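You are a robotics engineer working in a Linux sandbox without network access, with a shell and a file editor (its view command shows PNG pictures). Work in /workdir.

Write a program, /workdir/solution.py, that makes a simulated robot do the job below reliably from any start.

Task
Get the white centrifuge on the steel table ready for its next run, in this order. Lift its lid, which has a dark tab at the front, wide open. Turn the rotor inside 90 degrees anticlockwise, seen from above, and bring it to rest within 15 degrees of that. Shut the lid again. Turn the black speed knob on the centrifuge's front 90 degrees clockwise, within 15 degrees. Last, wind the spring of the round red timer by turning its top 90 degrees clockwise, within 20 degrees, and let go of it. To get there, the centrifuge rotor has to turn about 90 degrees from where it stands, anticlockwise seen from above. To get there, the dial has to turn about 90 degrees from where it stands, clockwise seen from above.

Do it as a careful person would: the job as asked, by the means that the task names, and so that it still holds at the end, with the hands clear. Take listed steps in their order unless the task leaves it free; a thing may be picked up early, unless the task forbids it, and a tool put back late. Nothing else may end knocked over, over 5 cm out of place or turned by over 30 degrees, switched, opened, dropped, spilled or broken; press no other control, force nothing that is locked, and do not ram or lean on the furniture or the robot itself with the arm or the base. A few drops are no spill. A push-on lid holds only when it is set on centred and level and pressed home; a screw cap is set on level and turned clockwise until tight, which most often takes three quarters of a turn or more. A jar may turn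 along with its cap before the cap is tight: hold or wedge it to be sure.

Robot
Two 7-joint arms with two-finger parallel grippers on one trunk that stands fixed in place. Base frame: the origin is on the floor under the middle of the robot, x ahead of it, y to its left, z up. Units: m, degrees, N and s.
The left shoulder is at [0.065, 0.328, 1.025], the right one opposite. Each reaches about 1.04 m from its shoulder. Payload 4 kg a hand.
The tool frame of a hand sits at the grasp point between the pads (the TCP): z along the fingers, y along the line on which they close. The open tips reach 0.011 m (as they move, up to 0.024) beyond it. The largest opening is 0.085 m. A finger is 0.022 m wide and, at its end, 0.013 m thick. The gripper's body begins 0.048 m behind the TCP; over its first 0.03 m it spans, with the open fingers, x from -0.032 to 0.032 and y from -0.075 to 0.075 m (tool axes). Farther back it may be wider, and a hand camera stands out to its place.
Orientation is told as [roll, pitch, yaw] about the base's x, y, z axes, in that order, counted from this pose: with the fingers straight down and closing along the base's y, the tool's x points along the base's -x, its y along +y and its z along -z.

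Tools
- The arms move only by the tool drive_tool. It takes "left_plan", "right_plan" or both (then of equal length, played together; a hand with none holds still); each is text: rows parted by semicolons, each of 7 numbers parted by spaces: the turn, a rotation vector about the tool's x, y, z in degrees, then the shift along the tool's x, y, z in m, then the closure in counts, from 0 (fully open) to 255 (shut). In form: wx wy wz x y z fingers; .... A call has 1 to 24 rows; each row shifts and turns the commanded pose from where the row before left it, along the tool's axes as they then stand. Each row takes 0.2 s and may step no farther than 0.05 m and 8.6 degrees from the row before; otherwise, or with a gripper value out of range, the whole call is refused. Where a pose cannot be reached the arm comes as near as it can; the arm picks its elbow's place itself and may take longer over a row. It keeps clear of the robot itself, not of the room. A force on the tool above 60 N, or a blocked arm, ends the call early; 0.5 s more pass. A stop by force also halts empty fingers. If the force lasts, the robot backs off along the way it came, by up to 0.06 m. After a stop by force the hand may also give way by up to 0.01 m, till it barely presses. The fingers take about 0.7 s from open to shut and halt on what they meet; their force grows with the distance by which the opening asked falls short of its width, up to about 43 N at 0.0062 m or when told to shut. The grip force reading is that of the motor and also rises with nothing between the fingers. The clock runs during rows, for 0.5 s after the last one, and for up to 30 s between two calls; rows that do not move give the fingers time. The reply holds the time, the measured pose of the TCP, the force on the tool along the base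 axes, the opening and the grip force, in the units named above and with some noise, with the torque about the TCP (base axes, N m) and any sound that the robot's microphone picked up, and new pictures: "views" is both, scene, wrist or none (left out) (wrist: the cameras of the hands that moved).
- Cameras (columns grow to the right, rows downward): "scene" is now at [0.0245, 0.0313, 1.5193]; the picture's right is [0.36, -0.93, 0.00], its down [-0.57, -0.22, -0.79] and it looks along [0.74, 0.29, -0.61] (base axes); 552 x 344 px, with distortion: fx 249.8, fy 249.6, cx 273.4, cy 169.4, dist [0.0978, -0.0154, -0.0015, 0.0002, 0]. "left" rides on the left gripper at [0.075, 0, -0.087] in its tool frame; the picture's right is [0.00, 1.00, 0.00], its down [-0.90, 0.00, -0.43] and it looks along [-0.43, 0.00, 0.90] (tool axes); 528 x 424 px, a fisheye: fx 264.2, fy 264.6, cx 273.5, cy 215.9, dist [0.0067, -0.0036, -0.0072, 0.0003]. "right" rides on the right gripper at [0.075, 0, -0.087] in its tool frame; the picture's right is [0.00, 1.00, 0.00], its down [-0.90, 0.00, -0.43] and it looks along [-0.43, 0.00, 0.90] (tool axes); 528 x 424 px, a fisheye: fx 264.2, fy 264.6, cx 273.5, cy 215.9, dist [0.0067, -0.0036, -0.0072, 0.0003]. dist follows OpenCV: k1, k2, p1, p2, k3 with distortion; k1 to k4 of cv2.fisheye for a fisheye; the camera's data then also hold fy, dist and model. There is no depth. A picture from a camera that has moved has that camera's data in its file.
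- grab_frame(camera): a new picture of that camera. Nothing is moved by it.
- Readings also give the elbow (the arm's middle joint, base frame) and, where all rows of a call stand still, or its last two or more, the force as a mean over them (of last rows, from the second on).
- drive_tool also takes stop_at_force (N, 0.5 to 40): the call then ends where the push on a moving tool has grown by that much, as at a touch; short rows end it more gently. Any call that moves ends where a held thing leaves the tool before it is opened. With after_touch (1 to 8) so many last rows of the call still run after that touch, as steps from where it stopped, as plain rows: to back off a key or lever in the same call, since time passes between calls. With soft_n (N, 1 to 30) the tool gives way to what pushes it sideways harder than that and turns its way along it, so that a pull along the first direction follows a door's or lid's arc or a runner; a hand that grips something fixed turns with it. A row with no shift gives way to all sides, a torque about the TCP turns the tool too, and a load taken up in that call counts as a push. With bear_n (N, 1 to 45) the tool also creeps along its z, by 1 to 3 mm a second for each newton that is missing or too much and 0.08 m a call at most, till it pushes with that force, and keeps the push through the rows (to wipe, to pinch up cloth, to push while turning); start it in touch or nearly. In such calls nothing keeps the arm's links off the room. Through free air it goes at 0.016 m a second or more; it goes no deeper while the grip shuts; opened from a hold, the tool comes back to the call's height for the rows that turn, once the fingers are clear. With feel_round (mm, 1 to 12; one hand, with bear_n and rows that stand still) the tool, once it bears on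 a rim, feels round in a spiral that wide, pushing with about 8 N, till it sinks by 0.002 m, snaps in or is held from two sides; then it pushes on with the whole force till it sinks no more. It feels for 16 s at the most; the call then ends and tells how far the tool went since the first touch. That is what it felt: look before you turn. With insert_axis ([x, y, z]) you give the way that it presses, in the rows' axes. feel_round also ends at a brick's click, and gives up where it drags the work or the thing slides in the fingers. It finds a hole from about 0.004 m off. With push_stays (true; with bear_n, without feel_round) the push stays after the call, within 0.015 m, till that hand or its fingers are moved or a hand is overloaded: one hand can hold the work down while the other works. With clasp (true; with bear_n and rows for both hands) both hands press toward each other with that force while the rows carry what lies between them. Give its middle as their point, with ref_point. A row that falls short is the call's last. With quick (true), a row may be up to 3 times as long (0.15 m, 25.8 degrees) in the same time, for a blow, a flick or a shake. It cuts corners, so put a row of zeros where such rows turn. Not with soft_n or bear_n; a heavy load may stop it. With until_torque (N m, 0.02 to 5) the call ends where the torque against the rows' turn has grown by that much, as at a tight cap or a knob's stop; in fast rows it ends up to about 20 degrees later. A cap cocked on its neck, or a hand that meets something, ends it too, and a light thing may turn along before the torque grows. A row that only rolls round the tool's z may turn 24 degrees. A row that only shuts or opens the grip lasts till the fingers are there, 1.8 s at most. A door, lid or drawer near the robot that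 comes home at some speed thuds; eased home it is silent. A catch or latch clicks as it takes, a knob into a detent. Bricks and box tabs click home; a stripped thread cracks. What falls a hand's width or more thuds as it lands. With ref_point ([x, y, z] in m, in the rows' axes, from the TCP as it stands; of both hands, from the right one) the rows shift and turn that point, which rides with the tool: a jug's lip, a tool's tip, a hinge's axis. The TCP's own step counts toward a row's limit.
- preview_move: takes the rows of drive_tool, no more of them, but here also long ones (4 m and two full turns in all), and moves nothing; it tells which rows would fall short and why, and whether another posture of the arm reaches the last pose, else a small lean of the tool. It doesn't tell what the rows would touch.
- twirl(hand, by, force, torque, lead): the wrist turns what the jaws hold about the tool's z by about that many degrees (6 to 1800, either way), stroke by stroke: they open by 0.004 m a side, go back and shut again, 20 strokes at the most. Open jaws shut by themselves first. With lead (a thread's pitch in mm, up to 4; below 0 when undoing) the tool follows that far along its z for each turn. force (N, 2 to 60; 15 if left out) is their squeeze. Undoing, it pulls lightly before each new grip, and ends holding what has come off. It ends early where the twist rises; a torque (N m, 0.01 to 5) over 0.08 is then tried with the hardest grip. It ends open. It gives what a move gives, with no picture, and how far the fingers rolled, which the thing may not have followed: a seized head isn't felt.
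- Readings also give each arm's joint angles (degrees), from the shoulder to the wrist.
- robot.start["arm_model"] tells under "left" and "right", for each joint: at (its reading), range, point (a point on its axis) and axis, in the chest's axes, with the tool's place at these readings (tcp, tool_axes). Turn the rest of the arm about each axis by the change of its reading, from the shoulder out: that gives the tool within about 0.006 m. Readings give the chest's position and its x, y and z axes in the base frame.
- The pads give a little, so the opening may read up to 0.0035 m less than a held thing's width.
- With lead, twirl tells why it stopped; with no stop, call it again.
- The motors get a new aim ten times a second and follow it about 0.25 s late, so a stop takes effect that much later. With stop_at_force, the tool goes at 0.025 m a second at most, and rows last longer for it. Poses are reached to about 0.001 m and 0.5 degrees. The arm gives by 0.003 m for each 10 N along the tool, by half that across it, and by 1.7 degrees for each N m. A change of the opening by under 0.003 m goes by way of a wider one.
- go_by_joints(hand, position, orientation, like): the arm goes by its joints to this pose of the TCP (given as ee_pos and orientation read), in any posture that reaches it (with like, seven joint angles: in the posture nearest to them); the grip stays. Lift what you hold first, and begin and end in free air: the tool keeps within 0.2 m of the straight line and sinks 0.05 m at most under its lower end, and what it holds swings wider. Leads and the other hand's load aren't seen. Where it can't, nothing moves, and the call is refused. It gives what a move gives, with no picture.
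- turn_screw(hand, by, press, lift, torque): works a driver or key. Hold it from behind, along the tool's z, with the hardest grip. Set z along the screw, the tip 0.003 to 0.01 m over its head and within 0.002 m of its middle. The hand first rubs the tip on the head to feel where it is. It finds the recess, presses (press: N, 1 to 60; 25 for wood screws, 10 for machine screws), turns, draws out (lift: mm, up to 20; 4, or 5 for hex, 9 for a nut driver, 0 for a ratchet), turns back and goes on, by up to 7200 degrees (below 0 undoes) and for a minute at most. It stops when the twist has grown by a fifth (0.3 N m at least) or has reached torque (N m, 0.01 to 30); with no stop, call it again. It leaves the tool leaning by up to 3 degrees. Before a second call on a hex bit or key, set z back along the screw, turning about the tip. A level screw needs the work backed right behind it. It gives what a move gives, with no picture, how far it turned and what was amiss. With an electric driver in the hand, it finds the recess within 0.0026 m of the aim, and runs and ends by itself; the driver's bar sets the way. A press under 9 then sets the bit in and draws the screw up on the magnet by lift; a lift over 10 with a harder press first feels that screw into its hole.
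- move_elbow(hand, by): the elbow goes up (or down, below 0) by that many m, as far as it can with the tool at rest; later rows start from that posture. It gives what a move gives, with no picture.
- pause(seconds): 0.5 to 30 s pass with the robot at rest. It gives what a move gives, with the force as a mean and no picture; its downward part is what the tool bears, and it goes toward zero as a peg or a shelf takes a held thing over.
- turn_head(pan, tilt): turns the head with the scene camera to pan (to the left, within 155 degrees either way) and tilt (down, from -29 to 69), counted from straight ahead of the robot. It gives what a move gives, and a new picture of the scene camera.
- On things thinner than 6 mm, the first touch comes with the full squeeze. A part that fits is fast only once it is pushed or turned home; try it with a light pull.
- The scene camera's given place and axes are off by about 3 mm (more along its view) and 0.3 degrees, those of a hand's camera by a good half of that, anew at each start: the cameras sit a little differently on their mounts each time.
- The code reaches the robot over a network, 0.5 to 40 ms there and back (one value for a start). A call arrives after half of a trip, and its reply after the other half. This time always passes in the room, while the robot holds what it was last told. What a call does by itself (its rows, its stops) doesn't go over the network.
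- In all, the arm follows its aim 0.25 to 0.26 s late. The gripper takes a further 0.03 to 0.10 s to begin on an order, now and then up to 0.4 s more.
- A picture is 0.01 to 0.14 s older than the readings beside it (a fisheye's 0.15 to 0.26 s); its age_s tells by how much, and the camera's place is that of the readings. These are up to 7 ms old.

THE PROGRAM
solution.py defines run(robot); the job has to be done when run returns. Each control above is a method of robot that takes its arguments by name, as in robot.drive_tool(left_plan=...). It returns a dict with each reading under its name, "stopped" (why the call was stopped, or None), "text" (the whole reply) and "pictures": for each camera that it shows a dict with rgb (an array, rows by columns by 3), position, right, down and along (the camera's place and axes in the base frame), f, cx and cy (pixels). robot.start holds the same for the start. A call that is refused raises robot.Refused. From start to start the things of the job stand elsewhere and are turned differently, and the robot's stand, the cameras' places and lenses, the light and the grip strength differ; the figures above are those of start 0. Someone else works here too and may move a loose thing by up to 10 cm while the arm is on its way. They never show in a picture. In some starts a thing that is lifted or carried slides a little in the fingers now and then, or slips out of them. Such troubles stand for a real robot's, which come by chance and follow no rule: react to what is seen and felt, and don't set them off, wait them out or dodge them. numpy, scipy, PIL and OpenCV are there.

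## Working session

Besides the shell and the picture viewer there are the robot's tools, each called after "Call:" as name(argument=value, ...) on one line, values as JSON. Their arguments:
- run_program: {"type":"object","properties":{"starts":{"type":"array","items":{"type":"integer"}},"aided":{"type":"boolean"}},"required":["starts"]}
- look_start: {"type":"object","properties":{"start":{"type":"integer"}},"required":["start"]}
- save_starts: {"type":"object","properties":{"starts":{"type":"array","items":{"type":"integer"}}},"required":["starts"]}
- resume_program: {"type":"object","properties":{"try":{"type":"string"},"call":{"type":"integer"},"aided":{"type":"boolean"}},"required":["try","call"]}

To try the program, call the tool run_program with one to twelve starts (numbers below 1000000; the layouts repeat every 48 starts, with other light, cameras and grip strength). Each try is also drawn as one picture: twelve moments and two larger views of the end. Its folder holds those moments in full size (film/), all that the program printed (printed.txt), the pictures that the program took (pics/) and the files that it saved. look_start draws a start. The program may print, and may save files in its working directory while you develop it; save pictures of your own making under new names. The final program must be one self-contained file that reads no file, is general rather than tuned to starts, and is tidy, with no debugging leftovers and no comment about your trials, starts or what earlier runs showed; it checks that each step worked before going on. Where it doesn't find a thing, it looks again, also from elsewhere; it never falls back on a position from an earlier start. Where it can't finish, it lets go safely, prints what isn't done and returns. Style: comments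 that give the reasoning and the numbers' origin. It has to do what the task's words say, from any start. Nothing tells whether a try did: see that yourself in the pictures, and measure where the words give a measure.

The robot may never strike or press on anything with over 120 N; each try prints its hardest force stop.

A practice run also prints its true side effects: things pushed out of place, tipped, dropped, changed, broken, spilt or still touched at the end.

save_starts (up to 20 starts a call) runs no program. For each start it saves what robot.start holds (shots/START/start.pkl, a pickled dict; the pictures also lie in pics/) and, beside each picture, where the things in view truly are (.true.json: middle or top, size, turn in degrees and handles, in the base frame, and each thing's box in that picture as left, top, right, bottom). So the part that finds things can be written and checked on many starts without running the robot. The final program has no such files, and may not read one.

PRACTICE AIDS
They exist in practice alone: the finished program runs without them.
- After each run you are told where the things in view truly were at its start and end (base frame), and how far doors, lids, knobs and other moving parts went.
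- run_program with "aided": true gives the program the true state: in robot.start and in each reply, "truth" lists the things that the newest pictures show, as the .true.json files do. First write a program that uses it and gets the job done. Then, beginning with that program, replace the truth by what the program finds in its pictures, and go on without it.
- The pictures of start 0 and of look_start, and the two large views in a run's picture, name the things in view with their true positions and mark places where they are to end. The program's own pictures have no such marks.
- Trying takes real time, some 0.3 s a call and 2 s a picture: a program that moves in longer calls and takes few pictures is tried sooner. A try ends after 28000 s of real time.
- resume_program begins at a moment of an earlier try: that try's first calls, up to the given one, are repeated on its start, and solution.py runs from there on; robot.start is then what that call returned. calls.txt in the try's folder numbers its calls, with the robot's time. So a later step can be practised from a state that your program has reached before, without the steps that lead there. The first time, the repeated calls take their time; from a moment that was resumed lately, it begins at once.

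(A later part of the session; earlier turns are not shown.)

View /tmp/m1.png

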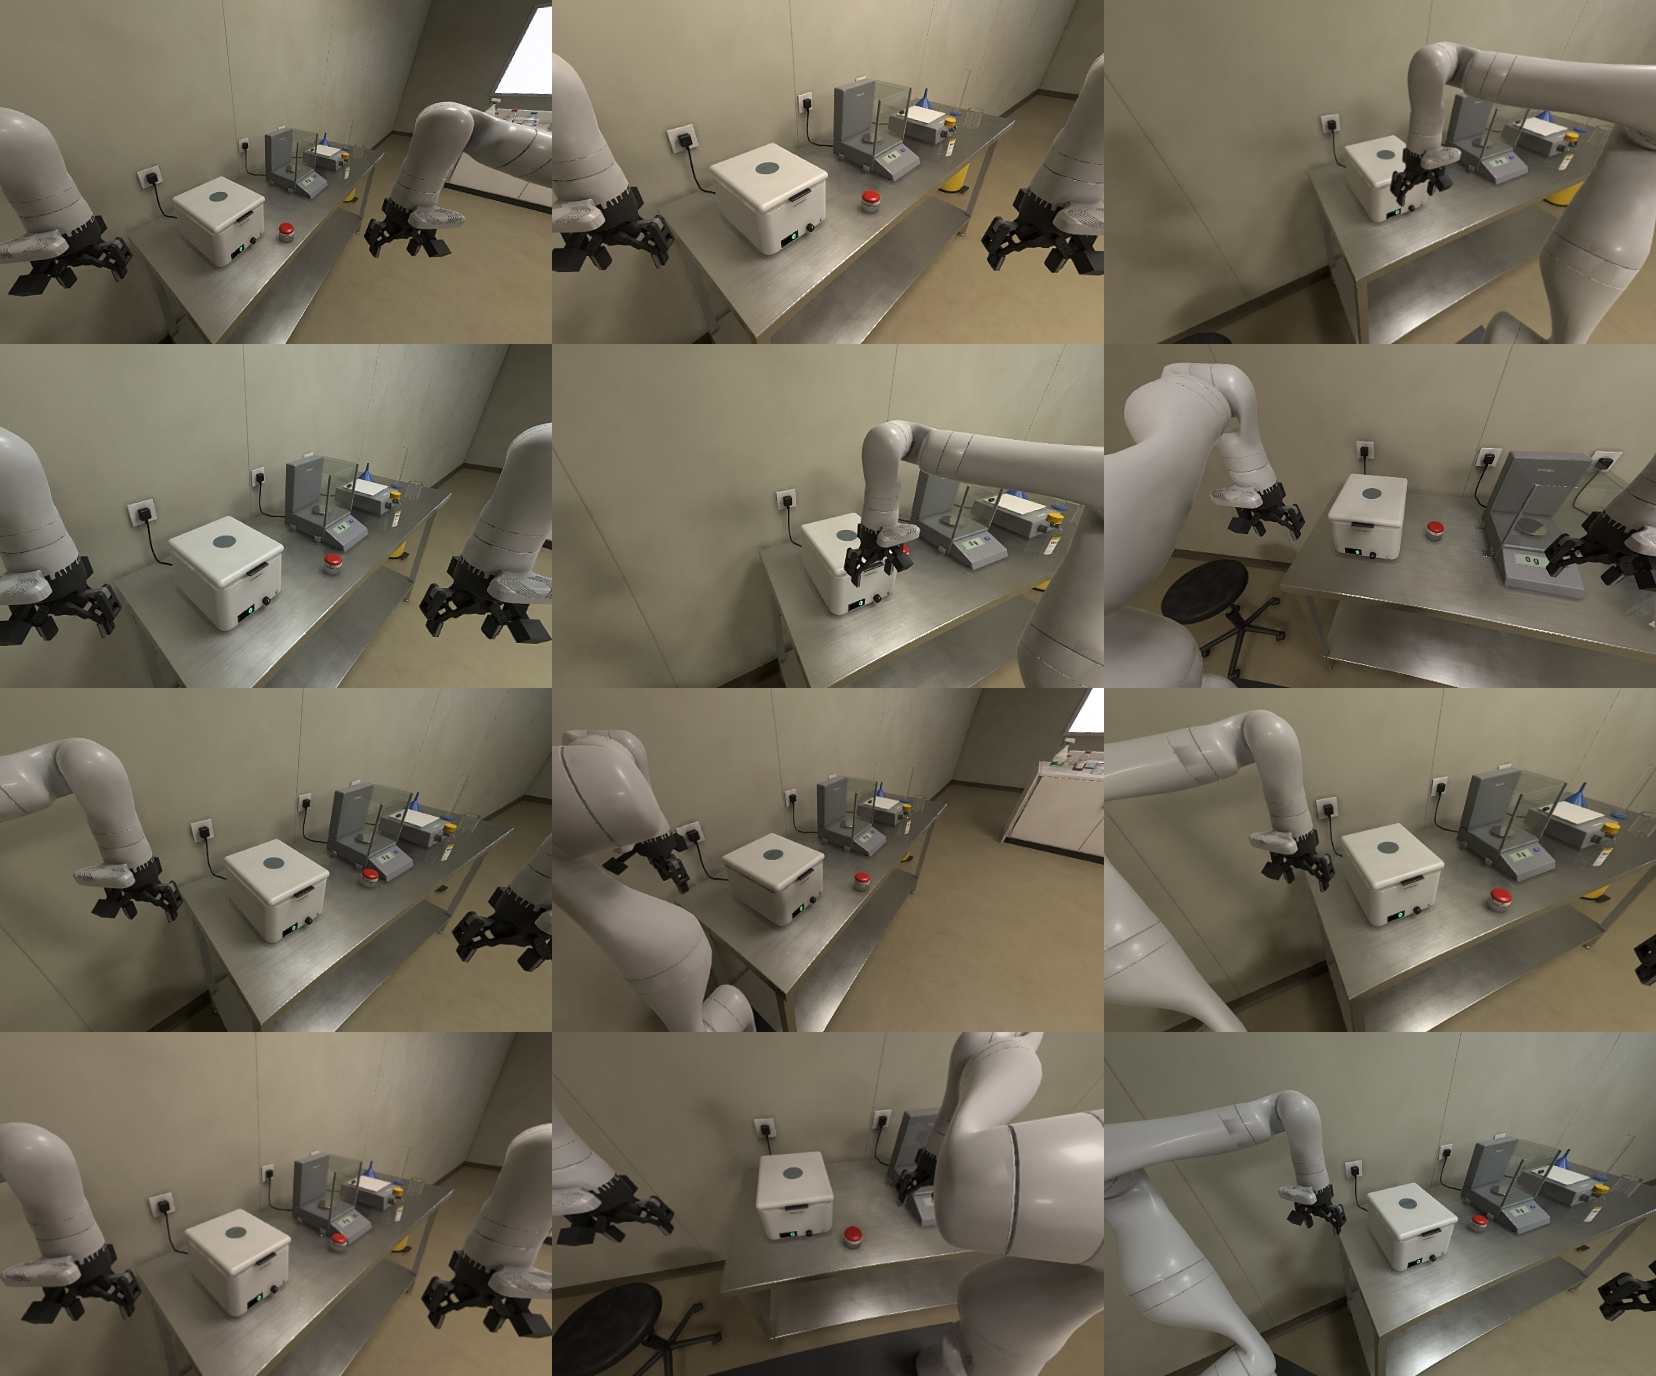

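View /tmp/m2.png

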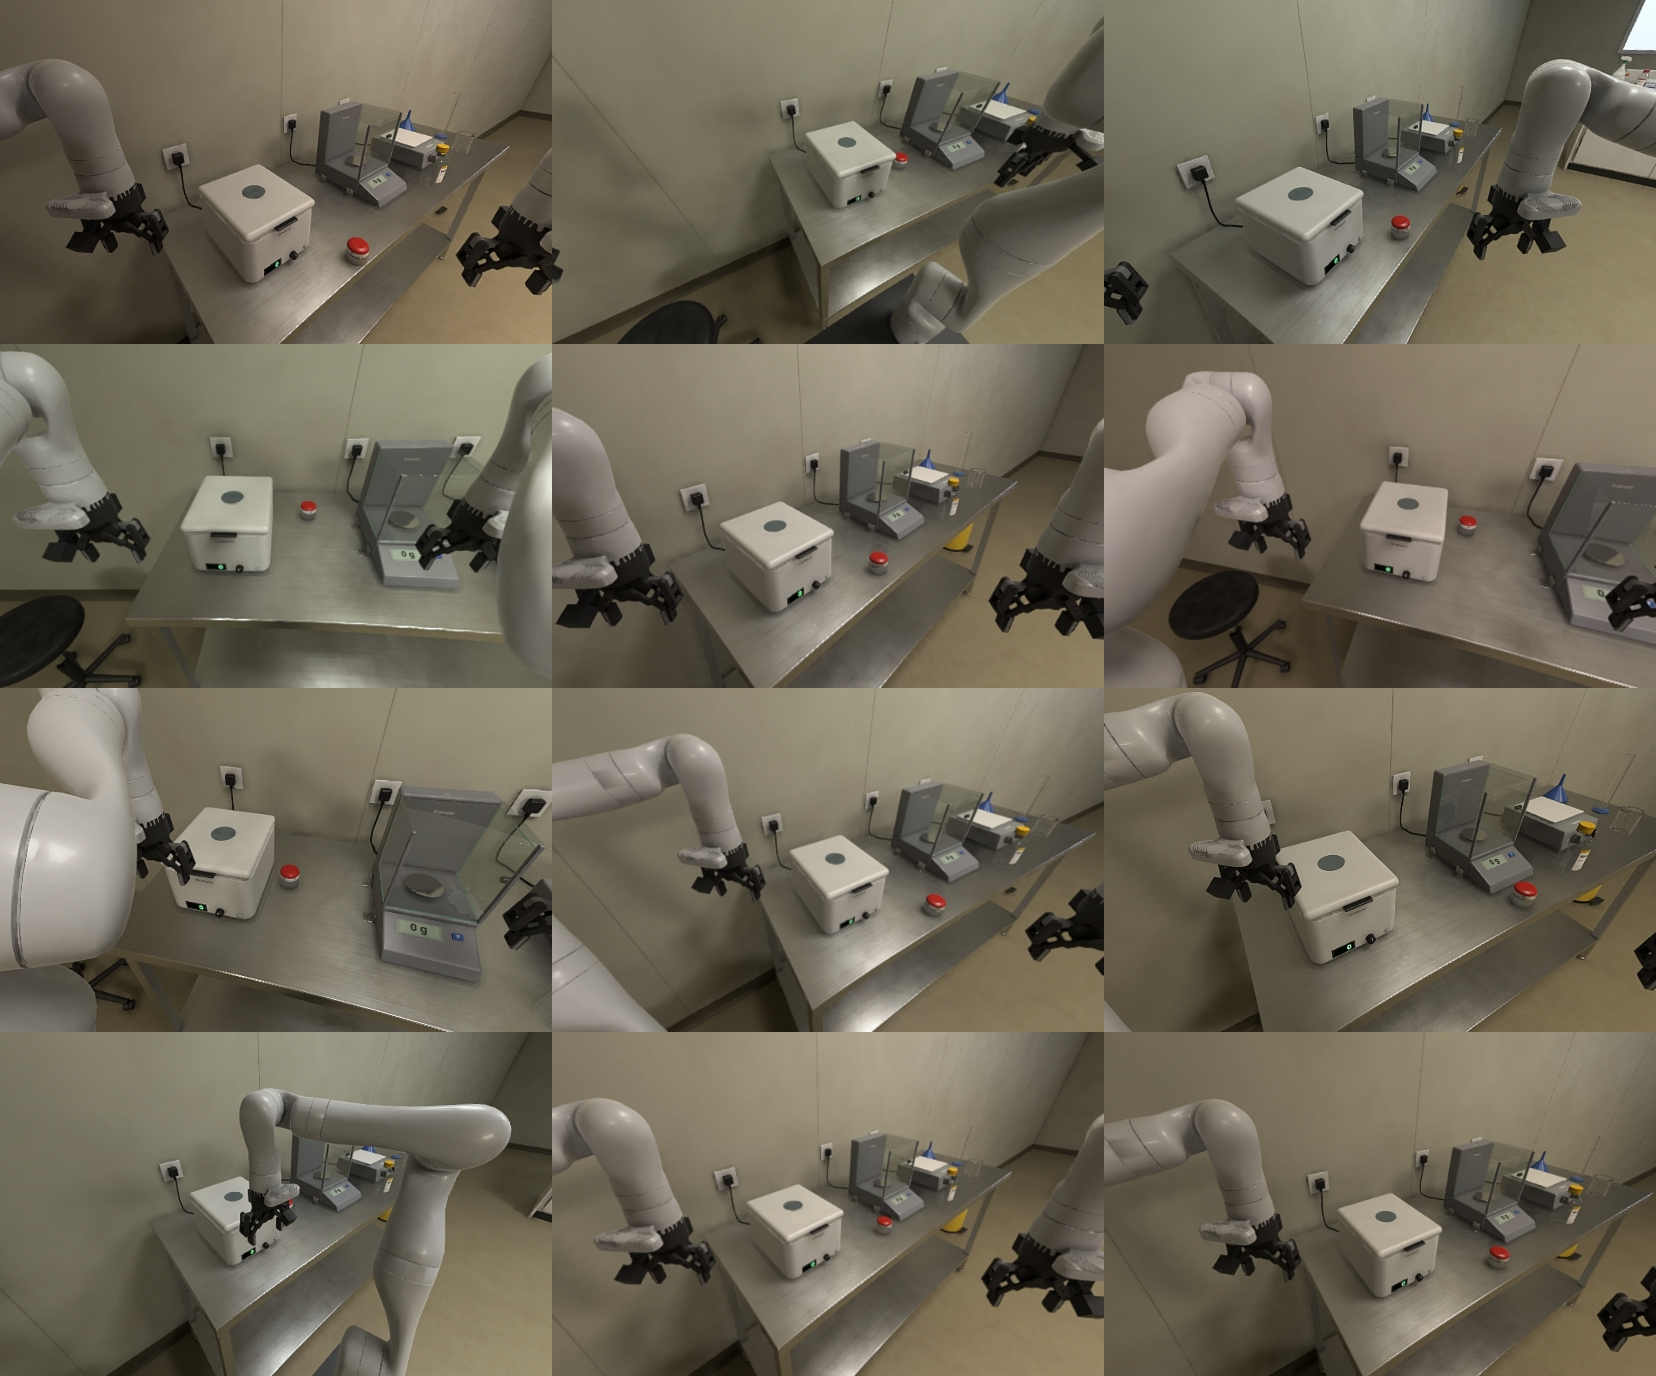

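```bash
cd /workdir; mkdir -p dev; cat > dev/truth.py <<'E'
import pickle,json,numpy as np
def load(i):
    s=pickle.load(open(f'/workdir/shots/{i}/start.pkl','rb'))
    T={}
    for c in ['scene','left','right']:
        for t in json.load(open(f'/workdir/shots/{i}/pics/000_{c}.true.json'))['things']: T.setdefault(t['name'],t)
    return s,T
def frame(T):
    l=T['centrifuge lid']
    y=np.array(l['pivot'])-np.array(l['handles'][0]); yaw=np.degrees(np.arctan2(y[1],y[0]))-90
    if 'centrifuge' in T: yaw=T['centrifuge']['yaw']
    else: yaw=round(yaw/5)*5
    a=np.radians(yaw);R=np.array([[np.cos(a),-np.sin(a),0],[np.sin(a),np.cos(a),0],[0,0,1]])
    if 'centrifuge' in T: o=np.array(T['centrifuge']['centre']);o[2]=0.9
    else: o=np.array(l['pivot'])-R@[0,0.137,0.164]
    return R,o,yaw
E
cat > /tmp/ls.py <<'E'
import sys; sys.path.insert(0,'/workdir/dev')
from truth import *
s,T=load(30);R,o,yaw=frame(T)
f=lambda p:np.round(R.T@(np.array(p)-o),3).tolist()
seen=set()
for i in [30,10,6,24,17,19]:
  s,T=load(i);R,o,yaw=frame(T)
  for n,t in T.items():
    if n in seen: continue
    seen.add(n)
    print(n,{k:(f(v) if k in('centre','pivot','top') else [f(h) for h in v] if k=='handles' else v) for k,v in t.items() if k not in('name','box')})
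for i in range(36):
    s,T=load(i);R,o,yaw=frame(T)
    d=T.get('dial')
    print(i,yaw,'robot',f([0,0,0.9])[:2],'L',f([0.065,0.328,0])[:2],'R',f([0.065,-0.328,0])[:2],'timer',d and f(d['centre'])[:2], s['left_ee_pos'],s['left_orientation'],s['right_ee_pos'],s['right_orientation'])
E
python3 /tmp/ls.py
```

```text
centrifuge lid {'centre': [-0.0, -0.003, 0.176], 'handles': [[-0.0, -0.153, 0.171]], 'moves': 'turns', 'axis': [0.0, 1.0, 0.0], 'pivot': [0.0, 0.137, 0.164], 'now': -0.0, 'shut_open': [0.0, 100.0]}
centrifuge speed knob {'centre': [0.03, -0.151, 0.032], 'handles': [[0.03, -0.153, 0.032]], 'moves': 'turns', 'axis': [1.0, 0.0, 0.0], 'pivot': [0.03, -0.143, 0.032], 'now': 0.0, 'shut_open': [0.0, 270.0]}
dial {'centre': [0.188, 0.038, 0.048], 'moves': 'turns', 'axis': [0.0, 0.0, -1.0], 'pivot': [0.188, 0.038, 0.039], 'now': 0.0, 'shut_open': [0.0, 355.0]}
bottle cap {'centre': [0.77, -0.202, 0.169], 'size': [0.04, 0.04, 0.02], 'yaw': -90.0, 'tilt': 0, 'foot_top_z': [1.059, 1.079]}
waste bottle {'centre': [0.77, -0.202, 0.088], 'size': [0.074, 0.074, 0.176], 'yaw': -90.0, 'tilt': 0, 'foot_top_z': [0.9, 1.076]}
lab balance tare button {'centre': [0.61, -0.101, 0.061], 'handles': [[0.61, -0.101, 0.062]], 'moves': 'slides', 'axis': [0.38, 0.0, -0.93], 'now': -0.0, 'shut_open': [0.0, 0.002]}
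lab balance side door {'centre': [0.651, 0.018, 0.192], 'handles': [[0.668, -0.037, 0.198]], 'moves': 'slides', 'axis': [1.0, 0.0, 0.0], 'now': 0.0, 'shut_open': [0.0, 0.108]}
centrifuge power button {'centre': [0.084, -0.145, 0.026], 'handles': [[0.084, -0.147, 0.026]], 'moves': 'slides', 'axis': [1.0, 0.0, 0.0], 'now': -0.0, 'shut_open': [0.0, 0.002]}
centrifuge {'centre': [0.0, 0.0, 0.08], 'size': [0.24, 0.286, 0.16], 'yaw': -90.0, 'tilt': 0, 'foot_top_z': [0.9, 1.06]}
balance pan {'centre': [0.55, 0.019, 0.093], 'size': [0.09, 0.09, 0.016], 'yaw': -90.0, 'tilt': 0, 'foot_top_z': [0.985, 1.001]}
stirrer plate heat dial {'centre': [0.905, -0.139, 0.05], 'handles': [[0.905, -0.137, 0.049]], 'moves': 'turns', 'axis': [-0.99, 0.0, 0.15], 'pivot': [0.905, -0.128, 0.048], 'now': 270.0, 'shut_open': [270.0, 0.0]}
lab timer {'centre': [0.188, 0.038, 0.017], 'size': [0.062, 0.062, 0.034], 'yaw': -169.0, 'tilt': 0, 'foot_top_z': [0.9, 0.934]}
stirrer plate stir dial {'centre': [0.995, -0.139, 0.05], 'handles': [[0.995, -0.137, 0.049]], 'moves': 'turns', 'axis': [0.99, 0.0, -0.15], 'pivot': [0.995, -0.128, 0.048], 'now': 0.0, 'shut_open': [0.0, 180.0]}
stirrer plate {'centre': [0.95, 0.003, 0.05], 'size': [0.2, 0.271, 0.1], 'yaw': -90.0, 'tilt': 0, 'foot_top_z': [0.9, 1.0]}
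centrifuge plug {'centre': [-0.1, 0.336, 0.2], 'size': [0.036, 0.04, 0.043], 'yaw': -45.0, 'tilt': 90, 'foot_top_z': [1.08, 1.12]}
centrifuge cord {'centre': [-0.074, 0.268, 0.043], 'corners': [[0.739, 0.244, 0.93], [0.739, 0.244, 0.93], [0.798, 0.449, 0.978], [0.797, 0.449, 0.956]], 'top_z': 1.07}
0 -45.0 robot [-0.35, -0.602] L [-0.536, -0.324] R [-0.072, -0.788] timer [0.082, -0.225] [0.374, 0.3357, 1.1292] [0.0, 0.0, 0.0] [0.3734, -0.3354, 1.1293] [0.0, 0.0, 0.0]
1 -45.0 robot [-0.4, -0.602] L [-0.586, -0.325] R [-0.122, -0.788] timer [0.281, -0.168] [0.3738, 0.3354, 1.1291] [0.0, 0.0, 0.0] [0.3733, -0.3352, 1.1292] [0.0, 0.0, 0.0]
2 -45.0 robot [-0.4, -0.602] L [-0.586, -0.325] R [-0.122, -0.788] timer [-0.096, -0.229] [0.3737, 0.3354, 1.1293] [0.0, 0.0, 0.0] [0.3734, -0.3354, 1.1293] [0.0, 0.0, 0.0]
3 -45.0 robot [-0.4, -0.602] L [-0.586, -0.325] R [-0.122, -0.788] timer [0.544, -0.218] [0.3738, 0.3355, 1.129] [0.0, 0.0, 0.0] [0.3734, -0.3354, 1.1294] [0.0, 0.0, 0.0]
4 -90.0 robot [-0.35, -0.552] L [-0.678, -0.487] R [-0.022, -0.487] timer [-0.03, -0.214] [0.3737, 0.3356, 1.1295] [0.0, 0.0, 0.0] [0.3734, -0.3354, 1.1293] [0.0, 0.0, 0.0]
5 -45 robot [-0.45, -0.552] L [-0.636, -0.274] R [-0.172, -0.738] timer [0.333, -0.127] [0.3738, 0.3356, 1.1293] [0.0, 0.0, 0.0] [0.3733, -0.3354, 1.1293] [0.0, 0.0, 0.0]
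6 -45.0 robot [-0.35, -0.552] L [-0.536, -0.274] R [-0.072, -0.738] timer [0.4, -0.188] [0.3739, 0.3356, 1.1292] [0.0, 0.0, 0.0] [0.3732, -0.3354, 1.1295] [0.0, 0.0, 0.0]
7 -90.0 robot [-0.4, -0.602] L [-0.728, -0.537] R [-0.072, -0.537] timer [0.256, -0.023] [0.3735, 0.3354, 1.1294] [0.0, 0.0, 0.0] [0.3739, -0.3354, 1.1293] [0.0, -0.1, 0.0]
8 -45.0 robot [-0.4, -0.652] L [-0.586, -0.374] R [-0.122, -0.838] timer [0.213, -0.152] [0.3738, 0.3356, 1.1292] [0.0, 0.0, 0.0] [0.3735, -0.3352, 1.1292] [0.0, 0.0, 0.0]
9 -90.0 robot [-0.4, -0.652] L [-0.728, -0.587] R [-0.072, -0.587] timer None [0.3738, 0.3356, 1.1294] [0.0, 0.0, 0.0] [0.3733, -0.3352, 1.1294] [0.0, 0.0, 0.0]
10 -90.0 robot [0.1, -0.602] L [-0.228, -0.537] R [0.428, -0.537] timer [0.227, -0.049] [0.3734, 0.3353, 1.1293] [0.0, 0.0, 0.0] [0.3738, -0.3353, 1.1294] [0.0, -0.1, 0.0]
11 -90.0 robot [-0.4, -0.602] L [-0.728, -0.537] R [-0.072, -0.537] timer [0.317, -0.174] [0.3737, 0.3357, 1.1296] [0.0, 0.0, 0.0] [0.3733, -0.3352, 1.1293] [0.0, 0.0, 0.0]
12 -45.0 robot [-0.4, -0.602] L [-0.586, -0.325] R [-0.122, -0.788] timer [0.148, -0.225] [0.3738, 0.3353, 1.1294] [0.0, 0.0, 0.0] [0.3735, -0.3353, 1.1291] [0.0, 0.0, 0.0]
13 -45.0 robot [-0.4, -0.652] L [-0.586, -0.374] R [-0.122, -0.838] timer [0.261, -0.2] [0.3738, 0.3356, 1.1292] [0.0, 0.0, 0.0] [0.3734, -0.3352, 1.1293] [0.0, 0.0, 0.0]
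14 -90.0 robot [-0.4, -0.652] L [-0.728, -0.587] R [-0.072, -0.587] timer [0.256, -0.002] [0.3738, 0.3357, 1.1296] [0.0, 0.0, 0.0] [0.3736, -0.3356, 1.1294] [0.0, 0.0, 0.0]
15 -45.0 robot [-0.4, -0.602] L [-0.586, -0.325] R [-0.122, -0.788] timer [0.322, -0.194] [0.3737, 0.3355, 1.1293] [0.0, 0.0, 0.0] [0.3735, -0.3355, 1.1293] [0.0, 0.0, 0.0]
16 -90.0 robot [-0.4, -0.602] L [-0.728, -0.537] R [-0.072, -0.537] timer [0.256, 0.001] [0.3738, 0.3354, 1.1297] [0.0, 0.0, 0.0] [0.3735, -0.3355, 1.1292] [0.0, 0.0, 0.0]
17 -90.0 robot [0.15, -0.652] L [-0.178, -0.587] R [0.478, -0.587] timer [0.246, 0.014] [0.3735, 0.3357, 1.1293] [0.0, 0.0, 0.0] [0.3739, -0.3355, 1.1294] [0.0, -0.1, 0.0]
18 -45.0 robot [-0.4, -0.552] L [-0.586, -0.274] R [-0.122, -0.738] timer [0.383, -0.129] [0.3737, 0.3354, 1.1293] [0.0, 0.0, 0.0] [0.3735, -0.3354, 1.1294] [0.0, 0.0, 0.0]
19 0.0 robot [-0.45, -0.602] L [-0.385, -0.274] R [-0.385, -0.93] timer [0.234, -0.243] [0.1636, 0.6554, 1.1296] [0.0, 0.0, 0.0] [0.3738, -0.3354, 1.1294] [0.0, -0.1, 0.0]
20 -45.0 robot [-0.3, -0.602] L [-0.486, -0.325] R [-0.022, -0.788] timer [0.297, -0.223] [0.3738, 0.3353, 1.1292] [0.0, 0.0, 0.0] [0.3735, -0.3355, 1.1293] [0.0, 0.0, 0.0]
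21 -45.0 robot [-0.4, -0.602] L [-0.586, -0.325] R [-0.122, -0.788] timer [0.397, -0.151] [0.3738, 0.3356, 1.1292] [0.0, 0.0, 0.0] [0.3736, -0.3354, 1.1293] [0.0, 0.0, 0.0]
22 -90.0 robot [-0.0, -0.602] L [-0.328, -0.537] R [0.328, -0.537] timer [0.178, -0.193] [0.3735, 0.3356, 1.1294] [0.0, 0.0, 0.0] [0.3737, -0.335, 1.1295] [0.0, -0.1, 0.0]
23 -45.0 robot [-0.35, -0.552] L [-0.536, -0.274] R [-0.072, -0.738] timer [0.331, -0.072] [0.3737, 0.3354, 1.1291] [0.0, 0.0, 0.0] [0.3733, -0.3355, 1.1294] [0.0, 0.0, 0.0]
24 -45.0 robot [-0.35, -0.552] L [-0.536, -0.274] R [-0.072, -0.738] timer [0.19, -0.253] [0.3738, 0.3356, 1.1291] [0.0, 0.0, 0.0] [0.3735, -0.3354, 1.1293] [0.0, 0.0, 0.0]
25 -90 robot [-0.4, -0.552] L [-0.728, -0.487] R [-0.072, -0.487] timer [0.266, -0.039] [0.3737, 0.3354, 1.1294] [0.0, 0.0, 0.0] [0.1637, -0.6591, 1.1294] [0.0, 0.0, 0.0]
26 -45 robot [-0.45, -0.552] L [-0.636, -0.274] R [-0.172, -0.738] timer [0.195, -0.226] [0.3738, 0.3355, 1.1293] [0.0, 0.0, 0.0] [0.3734, -0.3354, 1.1292] [0.0, 0.0, 0.0]
27 -90.0 robot [0.15, -0.652] L [-0.178, -0.587] R [0.478, -0.587] timer [0.258, 0.147] [0.3734, 0.3354, 1.1294] [0.0, 0.0, 0.0] [0.3738, -0.3353, 1.1295] [0.0, -0.1, 0.0]
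28 -45.0 robot [-0.4, -0.652] L [-0.586, -0.374] R [-0.122, -0.838] timer [0.252, -0.216] [0.3737, 0.3354, 1.1292] [0.0, 0.0, 0.0] [0.3735, -0.3353, 1.1293] [0.0, 0.0, 0.0]
29 -90.0 robot [0.1, -0.702] L [-0.228, -0.637] R [0.428, -0.637] timer [0.21, 0.153] [0.3735, 0.3353, 1.1292] [0.0, 0.0, 0.0] [0.3736, -0.3354, 1.1292] [0.0, -0.1, 0.0]
30 -90.0 robot [0.3, -0.602] L [-0.028, -0.537] R [0.628, -0.537] timer [0.188, 0.038] [0.3739, 0.3351, 1.1293] [0.0, -0.1, 0.0] [0.3738, -0.3352, 1.1294] [0.0, -0.1, 0.0]
31 -45.0 robot [-0.35, -0.552] L [-0.536, -0.274] R [-0.072, -0.738] timer [0.268, -0.233] [0.3738, 0.3354, 1.1292] [0.0, 0.0, 0.0] [0.3734, -0.3355, 1.1291] [0.0, 0.0, 0.0]
32 -45.0 robot [-0.2, -0.602] L [-0.386, -0.324] R [0.078, -0.788] timer [0.509, -0.232] [0.3738, 0.3355, 1.1293] [0.0, 0.0, 0.0] [0.3736, -0.3354, 1.1292] [0.0, 0.0, 0.0]
33 -90.0 robot [-0.4, -0.652] L [-0.728, -0.587] R [-0.072, -0.587] timer [0.271, -0.002] [0.3735, 0.3356, 1.1295] [0.0, 0.0, 0.0] [0.3736, -0.3354, 1.1293] [0.0, 0.0, 0.0]
34 -45.0 robot [-0.4, -0.652] L [-0.586, -0.374] R [-0.122, -0.838] timer [0.339, -0.161] [0.3738, 0.3355, 1.1292] [0.0, 0.0, 0.0] [0.3734, -0.3354, 1.1294] [0.0, 0.0, 0.0]
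35 -45.0 robot [-0.4, -0.602] L [-0.586, -0.325] R [-0.122, -0.788] timer [0.325, -0.22] [0.3737, 0.3354, 1.1293] [0.0, 0.0, 0.0] [0.3734, -0.3355, 1.1294] [0.0, 0.0, 0.0]
```

Call:
look_start(start=19)

```text
time_s: 0.0
left_ee_pos: [0.1636, 0.6554, 1.1296]
left_orientation: [0.0, 0.0, 0.0]
left_contact_force: [-0.3, -0.2, 1.2]
left_wrist_torque: [0.03, 0.01, -0.02]
left_grip_width: 0.0851
left_gripper_force: 0.1
left_joint angles: [-97.6, 5.0, -27.8, 86.6, 2.3, 89.0, -110.1]
left_elbow: [0.0517, 0.364, 1.4461]
right_ee_pos: [0.3738, -0.3354, 1.1294]
right_orientation: [0.0, -0.1, 0.0]
right_contact_force: [0.4, 0.4, 0.1]
right_wrist_torque: [0.02, -0.06, -0.03]
right_grip_width: 0.0852
right_gripper_force: 0.1
right_joint angles: [-109.7, -22.0, -76.3, 89.9, -21.5, 95.2, -147.6]
right_elbow: [0.1076, -0.1716, 1.4139]
chest position: [0.0, 0.0, 1.0248]
chest axes: [[1.0, 0.0, 0.0], [0.0, 1.0, 0.0], [0.0, 0.0, 1.0]]
head pan, tilt: [36.4, 33.5]
pictures: runs/003_start19/pics/000_scene.png, runs/003_start19/pics/000_right.png, runs/003_start19/pics/000_left.png
```

View /workdir/runs/003_start19/pics/000_scene.png

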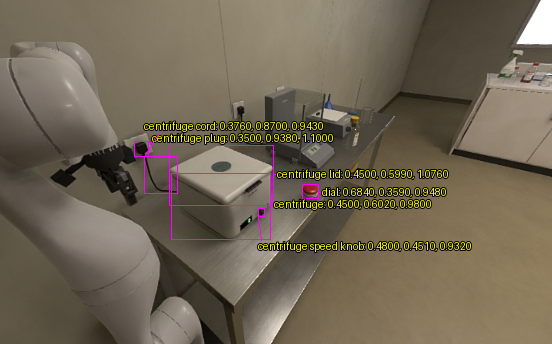

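```bash
cd /workdir; cat > /tmp/ls.py <<'E'
import sys; sys.path.insert(0,'/workdir/dev')
from truth import *
for i in range(36):
    s,T=load(i)
    print(i,s['left_joint angles'],s['left_elbow'],s['right_joint angles'],s['right_elbow'],s['pictures']['scene']['f'],s['pictures']['scene']['rgb'].shape,s['pictures']['left']['f'],s['pictures']['left']['model'],s['pictures']['left']['rgb'].shape)
E
python3 /tmp/ls.py | awk 'NR%3==1 || NR==20 || NR==26'
```

```text
0 [109.1, -33.3, 66.6, 92.8, 30.8, 100.2, 139.5] [0.1428, 0.5407, 1.3812] [116.8, -42.0, 60.0, 92.7, 37.4, 107.4, 128.2] [0.1937, -0.5718, 1.342] 249.8 (344, 552, 3) 264.2 fisheye (424, 528, 3)
3 [109.1, -33.3, 66.6, 92.8, 30.8, 100.2, 139.5] [0.1418, 0.5389, 1.3801] [116.8, -42.0, 60.0, 92.7, 37.4, 107.4, 128.2] [0.1931, -0.5741, 1.3388] 229.1 (344, 552, 3) 264.2 fisheye (424, 528, 3)
6 [109.1, -33.3, 66.6, 92.8, 30.8, 100.2, 139.5] [0.1423, 0.54, 1.3796] [116.8, -42.0, 60.0, 92.7, 37.4, 107.4, 128.2] [0.194, -0.5717, 1.3421] 216.8 (344, 552, 3) 264.2 fisheye (424, 528, 3)
9 [101.1, -24.0, 72.1, 92.8, 22.9, 94.5, 151.4] [0.1006, 0.4925, 1.4132] [-70.3, 25.2, -101.7, 89.8, 24.8, 95.1, 149.8] [0.1058, -0.4999, 1.4038] 221.7 (344, 552, 3) 264.2 fisheye (424, 528, 3)
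12 [109.1, -33.3, 66.6, 92.8, 30.8, 100.2, 139.5] [0.141, 0.5398, 1.3794] [116.9, -42.0, 60.0, 92.7, 37.4, 107.4, 128.2] [0.1941, -0.5736, 1.3406] 198.1 (344, 552, 3) 264.2 fisheye (424, 528, 3)
15 [109.1, -33.3, 66.6, 92.8, 30.8, 100.2, 139.5] [0.1425, 0.5389, 1.3818] [116.9, -42.0, 60.0, 92.7, 37.4, 107.4, 128.2] [0.1948, -0.5716, 1.3397] 259.6 (344, 552, 3) 264.2 fisheye (424, 528, 3)
18 [109.1, -33.3, 66.6, 92.8, 30.8, 100.2, 139.5] [0.1399, 0.5394, 1.3805] [116.8, -42.0, 60.0, 92.7, 37.4, 107.4, 128.2] [0.1927, -0.5731, 1.34] 236.4 (344, 552, 3) 264.2 fisheye (424, 528, 3)
19 [-97.6, 5.0, -27.8, 86.6, 2.3, 89.0, -110.1] [0.0517, 0.364, 1.4461] [-109.7, -22.0, -76.3, 89.9, -21.5, 95.2, -147.6] [0.1076, -0.1716, 1.4139] 227.2 (344, 552, 3) 264.2 fisheye (424, 528, 3)
21 [109.1, -33.3, 66.6, 92.8, 30.8, 100.2, 139.5] [0.1398, 0.5394, 1.3782] [116.8, -42.0, 60.0, 92.7, 37.4, 107.4, 128.2] [0.1923, -0.5748, 1.341] 242.6 (344, 552, 3) 264.2 fisheye (424, 528, 3)
24 [109.1, -33.3, 66.6, 92.8, 30.8, 100.2, 139.5] [0.1417, 0.538, 1.3798] [116.8, -42.0, 60.0, 92.7, 37.4, 107.4, 128.2] [0.1897, -0.5768, 1.3399] 251.8 (344, 552, 3) 264.2 fisheye (424, 528, 3)
25 [101.1, -24.0, 72.1, 92.8, 22.9, 94.5, 151.4] [0.1017, 0.4913, 1.4117] [-71.5, 4.1, 1.4, 86.9, -0.1, 89.0, -107.1] [0.0688, -0.3635, 1.4423] 200.9 (344, 552, 3) 264.2 fisheye (424, 528, 3)
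27 [-106.6, -14.6, -83.4, 89.8, -14.6, 91.9, -157.1] [0.0798, 0.2198, 1.4333] [-109.7, -22.0, -76.3, 89.9, -21.5, 95.2, -147.6] [0.1068, -0.1758, 1.4153] 243.9 (344, 552, 3) 264.2 fisheye (424, 528, 3)
30 [-109.4, -21.5, -76.8, 89.9, -21.0, 94.9, -148.2] [0.1034, 0.1759, 1.4138] [-109.7, -22.0, -76.3, 89.9, -21.5, 95.2, -147.6] [0.1063, -0.175, 1.4146] 264.9 (344, 552, 3) 264.2 fisheye (424, 528, 3)
33 [101.1, -24.0, 72.1, 92.8, 22.9, 94.5, 151.4] [0.1012, 0.4908, 1.4101] [-70.3, 25.2, -101.7, 89.8, 24.8, 95.1, 149.8] [0.1046, -0.4979, 1.4062] 223.4 (344, 552, 3) 264.2 fisheye (424, 528, 3)
```

```bash
cd /workdir; cat > dev/lib0.py <<'E'
import numpy as np, cv2, pickle
from scipy.spatial.transform import Rotation as Rot
R0=np.diag([-1.,1.,-1.])
def unit(v): v=np.asarray(v,float); return v/np.linalg.norm(v)
def rot(axis,deg): return Rot.from_rotvec(unit(axis)*np.radians(deg)).as_matrix()
def T(R=np.eye(3),p=(0,0,0)):
    M=np.eye(4);M[:3,:3]=R;M[:3,3]=p;return M
def tool(p,z,x):
    z=unit(z);x=np.asarray(x,float);x=unit(x-z*(x@z));return T(np.c_[x,np.cross(z,x),z],p)
def about(axis,pt,deg):
    R=rot(axis,deg);pt=np.asarray(pt,float);return T(R,pt-R@pt)
def read_pose(r,h):
    return T(Rot.from_euler('xyz',r[h+'_orientation'],degrees=True).as_matrix()@R0,r[h+'_ee_pos'])
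def to_rpy(M): return Rot.from_matrix(M[:3,:3]@R0).as_euler('xyz',degrees=True).tolist()
def between(A,B,ds=0.04,da=8.0):
    w=Rot.from_matrix(A[:3,:3].T@B[:3,:3]).as_rotvec();d=B[:3,3]-A[:3,3]
    n=max(1,int(np.ceil(max(np.linalg.norm(d)/ds,np.degrees(np.linalg.norm(w))/da)-1e-6)))
    return [T(A[:3,:3]@Rot.from_rotvec(w*k/n).as_matrix(),A[:3,3]+d*k/n) for k in range(1,n+1)]
def rows(A,poses,g):
    out=[]
    for B in poses:
        D=np.linalg.inv(A)@B;w=np.degrees(Rot.from_matrix(D[:3,:3]).as_rotvec())
        out.append('%.3f %.3f %.3f %.5f %.5f %.5f %d'%(*w,*D[:3,3],g));A=B
    return '; '.join(out)
class Hand:
    def __init__(s,robot,h,C):
        s.robot=robot;s.h=h;s.C=C;s.Ci=np.linalg.inv(C);s.r=robot.start;s.cmd=read_pose(s.r,h);s.g=0;s.n=0
    def now(s): return s.Ci@read_pose(s.r,s.h)
    def log(s,tag=''):
        r=s.r;h=s.h;M=read_pose(r,h);E=np.linalg.inv(s.cmd)@M
        print(tag,'t%.1f'%r['time_s'],'p',np.round(s.now()[:3,3],4),'err',np.round(s.Ci[:3,:3]@(M[:3,3]-s.cmd[:3,3])*1e3,1),np.round(np.degrees(Rot.from_matrix(E[:3,:3]).as_rotvec()),1),'F',np.round(s.Ci[:3,:3]@r[h+'_contact_force'],1),'M',np.round(s.Ci[:3,:3]@r[h+'_wrist_torque'],2),'w',r[h+'_grip_width'],r[h+'_gripper_force'],'q',np.round(r[h+'_joint angles']).astype(int).tolist(),r['stopped'] or '',[l for l in r['text'].split('\n') if not l.startswith(('left_','right_','time_s','chest','head','pictures','truth'))],
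          {t['name'][-5:]:t['now'] for t in r.get('truth',[]) if 'now' in t and ('centri' in t['name'] or t['name']=='dial')} if isinstance(r.get('truth'),list) else r.get('truth',''))
    def go(s,targets,g=None,ds=0.04,da=8.0,views='none',tag='',**kw):
        if g is not None: s.g=g
        if isinstance(targets,np.ndarray): targets=[targets]
        P=[];A=s.cmd
        for B in targets:
            B=s.C@B;P+=between(A,B,ds,da);A=B
        for i in range(0,len(P),24):
            c=P[i:i+24]
            s.r=s.robot.drive_tool(**{s.h+'_plan':rows(s.cmd,c,s.g)},views=views if i+24>=len(P) else 'none',**kw)
            s.cmd=c[-1]
            s.log(tag)
            if s.r['stopped']:
                s.cmd=read_pose(s.r,s.h);return False
        return True
    def grip(s,g,**kw): return s.go([s.Ci@s.cmd],g=g,**kw)
    def joints(s,B,like=None,tag=''):
        B=s.C@B
        kw={} if like is None else {'like':[float(v) for v in like]}
        s.r=s.robot.go_by_joints(hand=s.h,position=B[:3,3].tolist(),orientation=to_rpy(B),**kw);s.cmd=B;s.log(tag+' joints')
    def snap(s,cam=None,name=None):
        cam=cam or s.h
        r=s.robot.grab_frame(camera=cam);p=r['pictures'][cam];s.n+=1
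        pickle.dump((p,s.C,r.get('truth')),open(f'{name or s.h+str(s.n)}.pkl','wb'))
        print('  snap',name,{t['name'][-5:]:t['now'] for t in r.get('truth',[]) if 'now' in t and ('centri' in t['name'] or t['name']=='dial')})
        return r
def true_frame(r):
    Th={t['name']:t for t in r['truth']}
    c=Th['centrifuge'];return T(rot([0,0,1],c['yaw']),c['centre'][:2]+[0.9]),Th
E
cat > dev/e1.py <<'E'
def run(robot):
    print(type(robot.start['truth']))
    C,Th=true_frame(robot.start)
    H=Hand(robot,'left',C)
    def view(cam,at,up=(0,0,1)):
        # tool pose that puts the camera at cam looking at at, camera on top
        a=unit(np.array(at)-cam);u=np.array(up,float);u=unit(u-a*(a@u));d=-u;r=np.cross(d,a)
        Rc=np.c_[r,d,a];Rt=np.c_[[0,1,0],[-0.9035,0,-0.4286],[-0.4286,0,0.9035]]
        R=Rc@Rt.T;return T(R,np.array(cam)-R@[0.075,0,-0.087])
    H.joints(view([0,-0.30,0.42],[0,-0.1,0.17]));H.snap(name='a')
    H.go(view([0,-0.30,0.28],[0,-0.14,0.15]));H.snap(name='b')
    H.go(view([0,-0.32,0.17],[0,-0.14,0.09]));H.snap(name='c')
    H.go(view([0.03,-0.29,0.15],[0.03,-0.14,0.02]));H.snap(name='d')
    H.go(view([-0.15,-0.30,0.21],[0.0,-0.15,0.13]));H.snap(name='e')
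    H.go(view([0.16,-0.30,0.2],[0.03,-0.15,0.09]));H.snap(name='f')
    H.go(view([0.23,-0.2,0.15],[0.227,-0.049,0.0]));H.snap(name='g')
    H.go(view([0.23,-0.12,0.22],[0.227,-0.049,0.0],up=(0,1,0)));H.snap(name='h')
    print(H.r['text'])
E
cat dev/lib0.py dev/e1.py > solution.py
```

```text
(no output)
```

Call:
run_program(starts=[10], aided=true)

```text
start 10: the program ran to its end; ended at 23 s after 16 calls; force stops 0; side effects: none; picture: runs/004_start10/film.png
truly, at the start (base frame, m): centrifuge lid middle [0.599, 0.1, 1.076], turned to -0.0 degrees (shut 0.0, open 100.0); centrifuge speed knob middle [0.451, 0.07, 0.932], turned to 0.0 degrees (shut 0.0, open 270.0); dial middle [0.553, -0.127, 0.948], turned to 0.0 degrees (shut 0.0, open 355.0); lab balance tare button middle [0.501, -0.51, 0.961], slid to -0.0 (shut 0.0, open 0.002); balance pan middle [0.621, -0.45, 0.993], turned -90.0 degrees; lab balance side door middle [0.62, -0.551, 1.092], slid to 0.0 (shut 0.0, open 0.108); bottle cap middle [0.4, -0.67, 1.069], turned -90.0 degrees; lab timer middle [0.553, -0.127, 0.917], turned 145.0 degrees; centrifuge middle [0.602, 0.1, 0.98], turned -90.0 degrees; waste bottle middle [0.4, -0.67, 0.988], turned -90.0 degrees; centrifuge power button middle [0.457, 0.016, 0.926], slid to -0.0 (shut 0.0, open 0.002)
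truly, at the end (base frame, m): centrifuge lid middle [0.599, 0.1, 1.076], turned to -0.0 degrees (shut 0.0, open 100.0); centrifuge speed knob middle [0.451, 0.07, 0.932], turned to 0.0 degrees (shut 0.0, open 270.0); dial middle [0.553, -0.127, 0.948], turned to 0.0 degrees (shut 0.0, open 355.0); centrifuge power button middle [0.457, 0.016, 0.926], slid to -0.0 (shut 0.0, open 0.002); lab timer middle [0.553, -0.127, 0.917], turned 145.0 degrees; lab balance tare button middle [0.501, -0.51, 0.961], slid to -0.0 (shut 0.0, open 0.002); centrifuge middle [0.602, 0.1, 0.98], turned -90.0 degrees; balance pan middle [0.621, -0.45, 0.993], turned -90.0 degrees; lab balance side door middle [0.62, -0.551, 1.092], slid to 0.0 (shut 0.0, open 0.108); bottle cap middle [0.4, -0.67, 1.069], turned -90.0 degrees; waste bottle middle [0.4, -0.67, 0.988], turned -90.0 degrees
truly, parts that move: centrifuge lid turns from 0 (shut) to 100 (open) degrees: -0 at the start, -0 to -0 on the way, -0 at the end; centrifuge speed knob turns from 0 (shut) to 270 (open) degrees: 0 at the start, 0 to 0 on the way, 0 at the end; dial turns from 0 (shut) to 355 (open) degrees: 0 at the start, 0 to 0 on the way, 0 at the end; lab balance tare button slides from 0 (shut) to 2 (open) mm: -0 at the start, -0 to -0 on the way, -0 at the end; lab balance side door slides from 0 (shut) to 108 (open) mm: 0 at the start, 0 to 0 on the way, 0 at the end; centrifuge power button slides from 0 (shut) to 2 (open) mm: -0 at the start, -0 to -0 on the way, -0 at the end
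[-0.9  0.  -0.2] M [0.06 0.02 0.01] w 0.0852 0.2 q [-48, -52, -102, 145, -54, -22, -17]  ['left hand out of reach, approached as far as the arm can: row 1 (row 1: joint 4 at its end (1 is at the shoulder); short by 0.006 m and 2.0 degrees)', "left joints allow a turn about the tool's z of: [250.0, -170.0]"] {'e lid': -0.0, ' knob': 0.0, 'dial': 0.0, 'utton': -0.0}
  snap e {'e lid': -0.0, ' knob': 0.0, 'dial': 0.0, 'utton': -0.0}
 t17.4 p [ 0.0247 -0.2267  0.0969] err [-81.5  11.3 -22.8] [-40.5 -12.2   7.5] F [ 0.3  0.6 -0.4] M [ 0.    0.   -0.01] w 0.0852 0.0 q [-47, -60, -96, 140, -64, -9, -9]  ["left hand out of reach, approached as far as the arm can: row 1 (row 1: the arm would meet the robot's body; short by 0.009 m and 4.0 degrees)", "left joints allow a turn about the tool's z of: [0.0, -180.0]"] {'e lid': -0.0, ' knob': 0.0, 'dial': 0.0, 'utton': -0.0}
  snap f {'e lid': -0.0, ' knob': 0.0, 'dial': 0.0, 'utton': -0.0}
 t19.4 p [ 0.178  -0.2507  0.0301] err [ -50.9 -107.8  -20.2] [-39.9 -12.6   9.7] F [-0.6 -0.7  0.2] M [0.03 0.01 0.04] w 0.0852 0.1 q [-86, -35, -136, 143, 3, -48, -37]  ["left joints allow a turn about the tool's z of: [20.0, -160.0]"] {'e lid': -0.0, ' knob': 0.0, 'dial': 0.0, 'utton': -0.0}
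  snap g {'e lid': -0.0, ' knob': 0.0, 'dial': 0.0, 'utton': -0.0}
 t22.5 p [ 0.1963 -0.2168  0.0774] err [ -32.1 -101.8  -27.9] [-31.1 -11.9  26.9] F [-0.1  0.  -0.7] M [-0.01 -0.03  0.02] w 0.0852 0.0 q [-118, -17, -165, 112, -18, 19, 6]  ["left joints allow a turn about the tool's z of: [180.0, -220.0]"] {'e lid': -0.0, ' knob': 0.0, 'dial': 0.0, 'utton': -0.0}
  snap h {'e lid': -0.0, ' knob': 0.0, 'dial': 0.0, 'utton': -0.0}
time_s: 22.5
left_ee_pos: [0.3852, -0.0963, 0.9774]
left_orientation: [8.7, 32.9, 144.4]
left_contact_force: [0.0, 0.1, -0.7]
left_wrist_torque: [-0.03, 0.01, 0.02]
left_grip_width: 0.0852
left_gripper_force: 0.0
left_joint angles: [-118.4, -16.6, -164.8, 111.9, -18.5, 19.0, 5.6]
left_elbow: [0.1024, 0.2144, 1.4283]
right_ee_pos: [0.3739, -0.3352, 1.1294]
right_orientation: [0.0, -0.1, 0.1]
right_contact_force: [0.3, -0.4, -0.4]
right_wrist_torque: [-0.01, -0.02, -0.01]
right_grip_width: 0.0852
right_gripper_force: 0.1
right_joint angles: [-109.7, -22.0, -76.3, 89.9, -21.5, 95.2, -147.6]
right_elbow: [0.1052, -0.1704, 1.412]
left joints allow a turn about the tool's z of: [180.0, -220.0]
chest position: [-0.0001, 0.0, 1.0247]
chest axes: [[1.0, 0.0, 0.0], [0.0, 1.0, 0.0], [0.0, 0.0, 1.0]]
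head pan, tilt: [10.9, 35.1]
```

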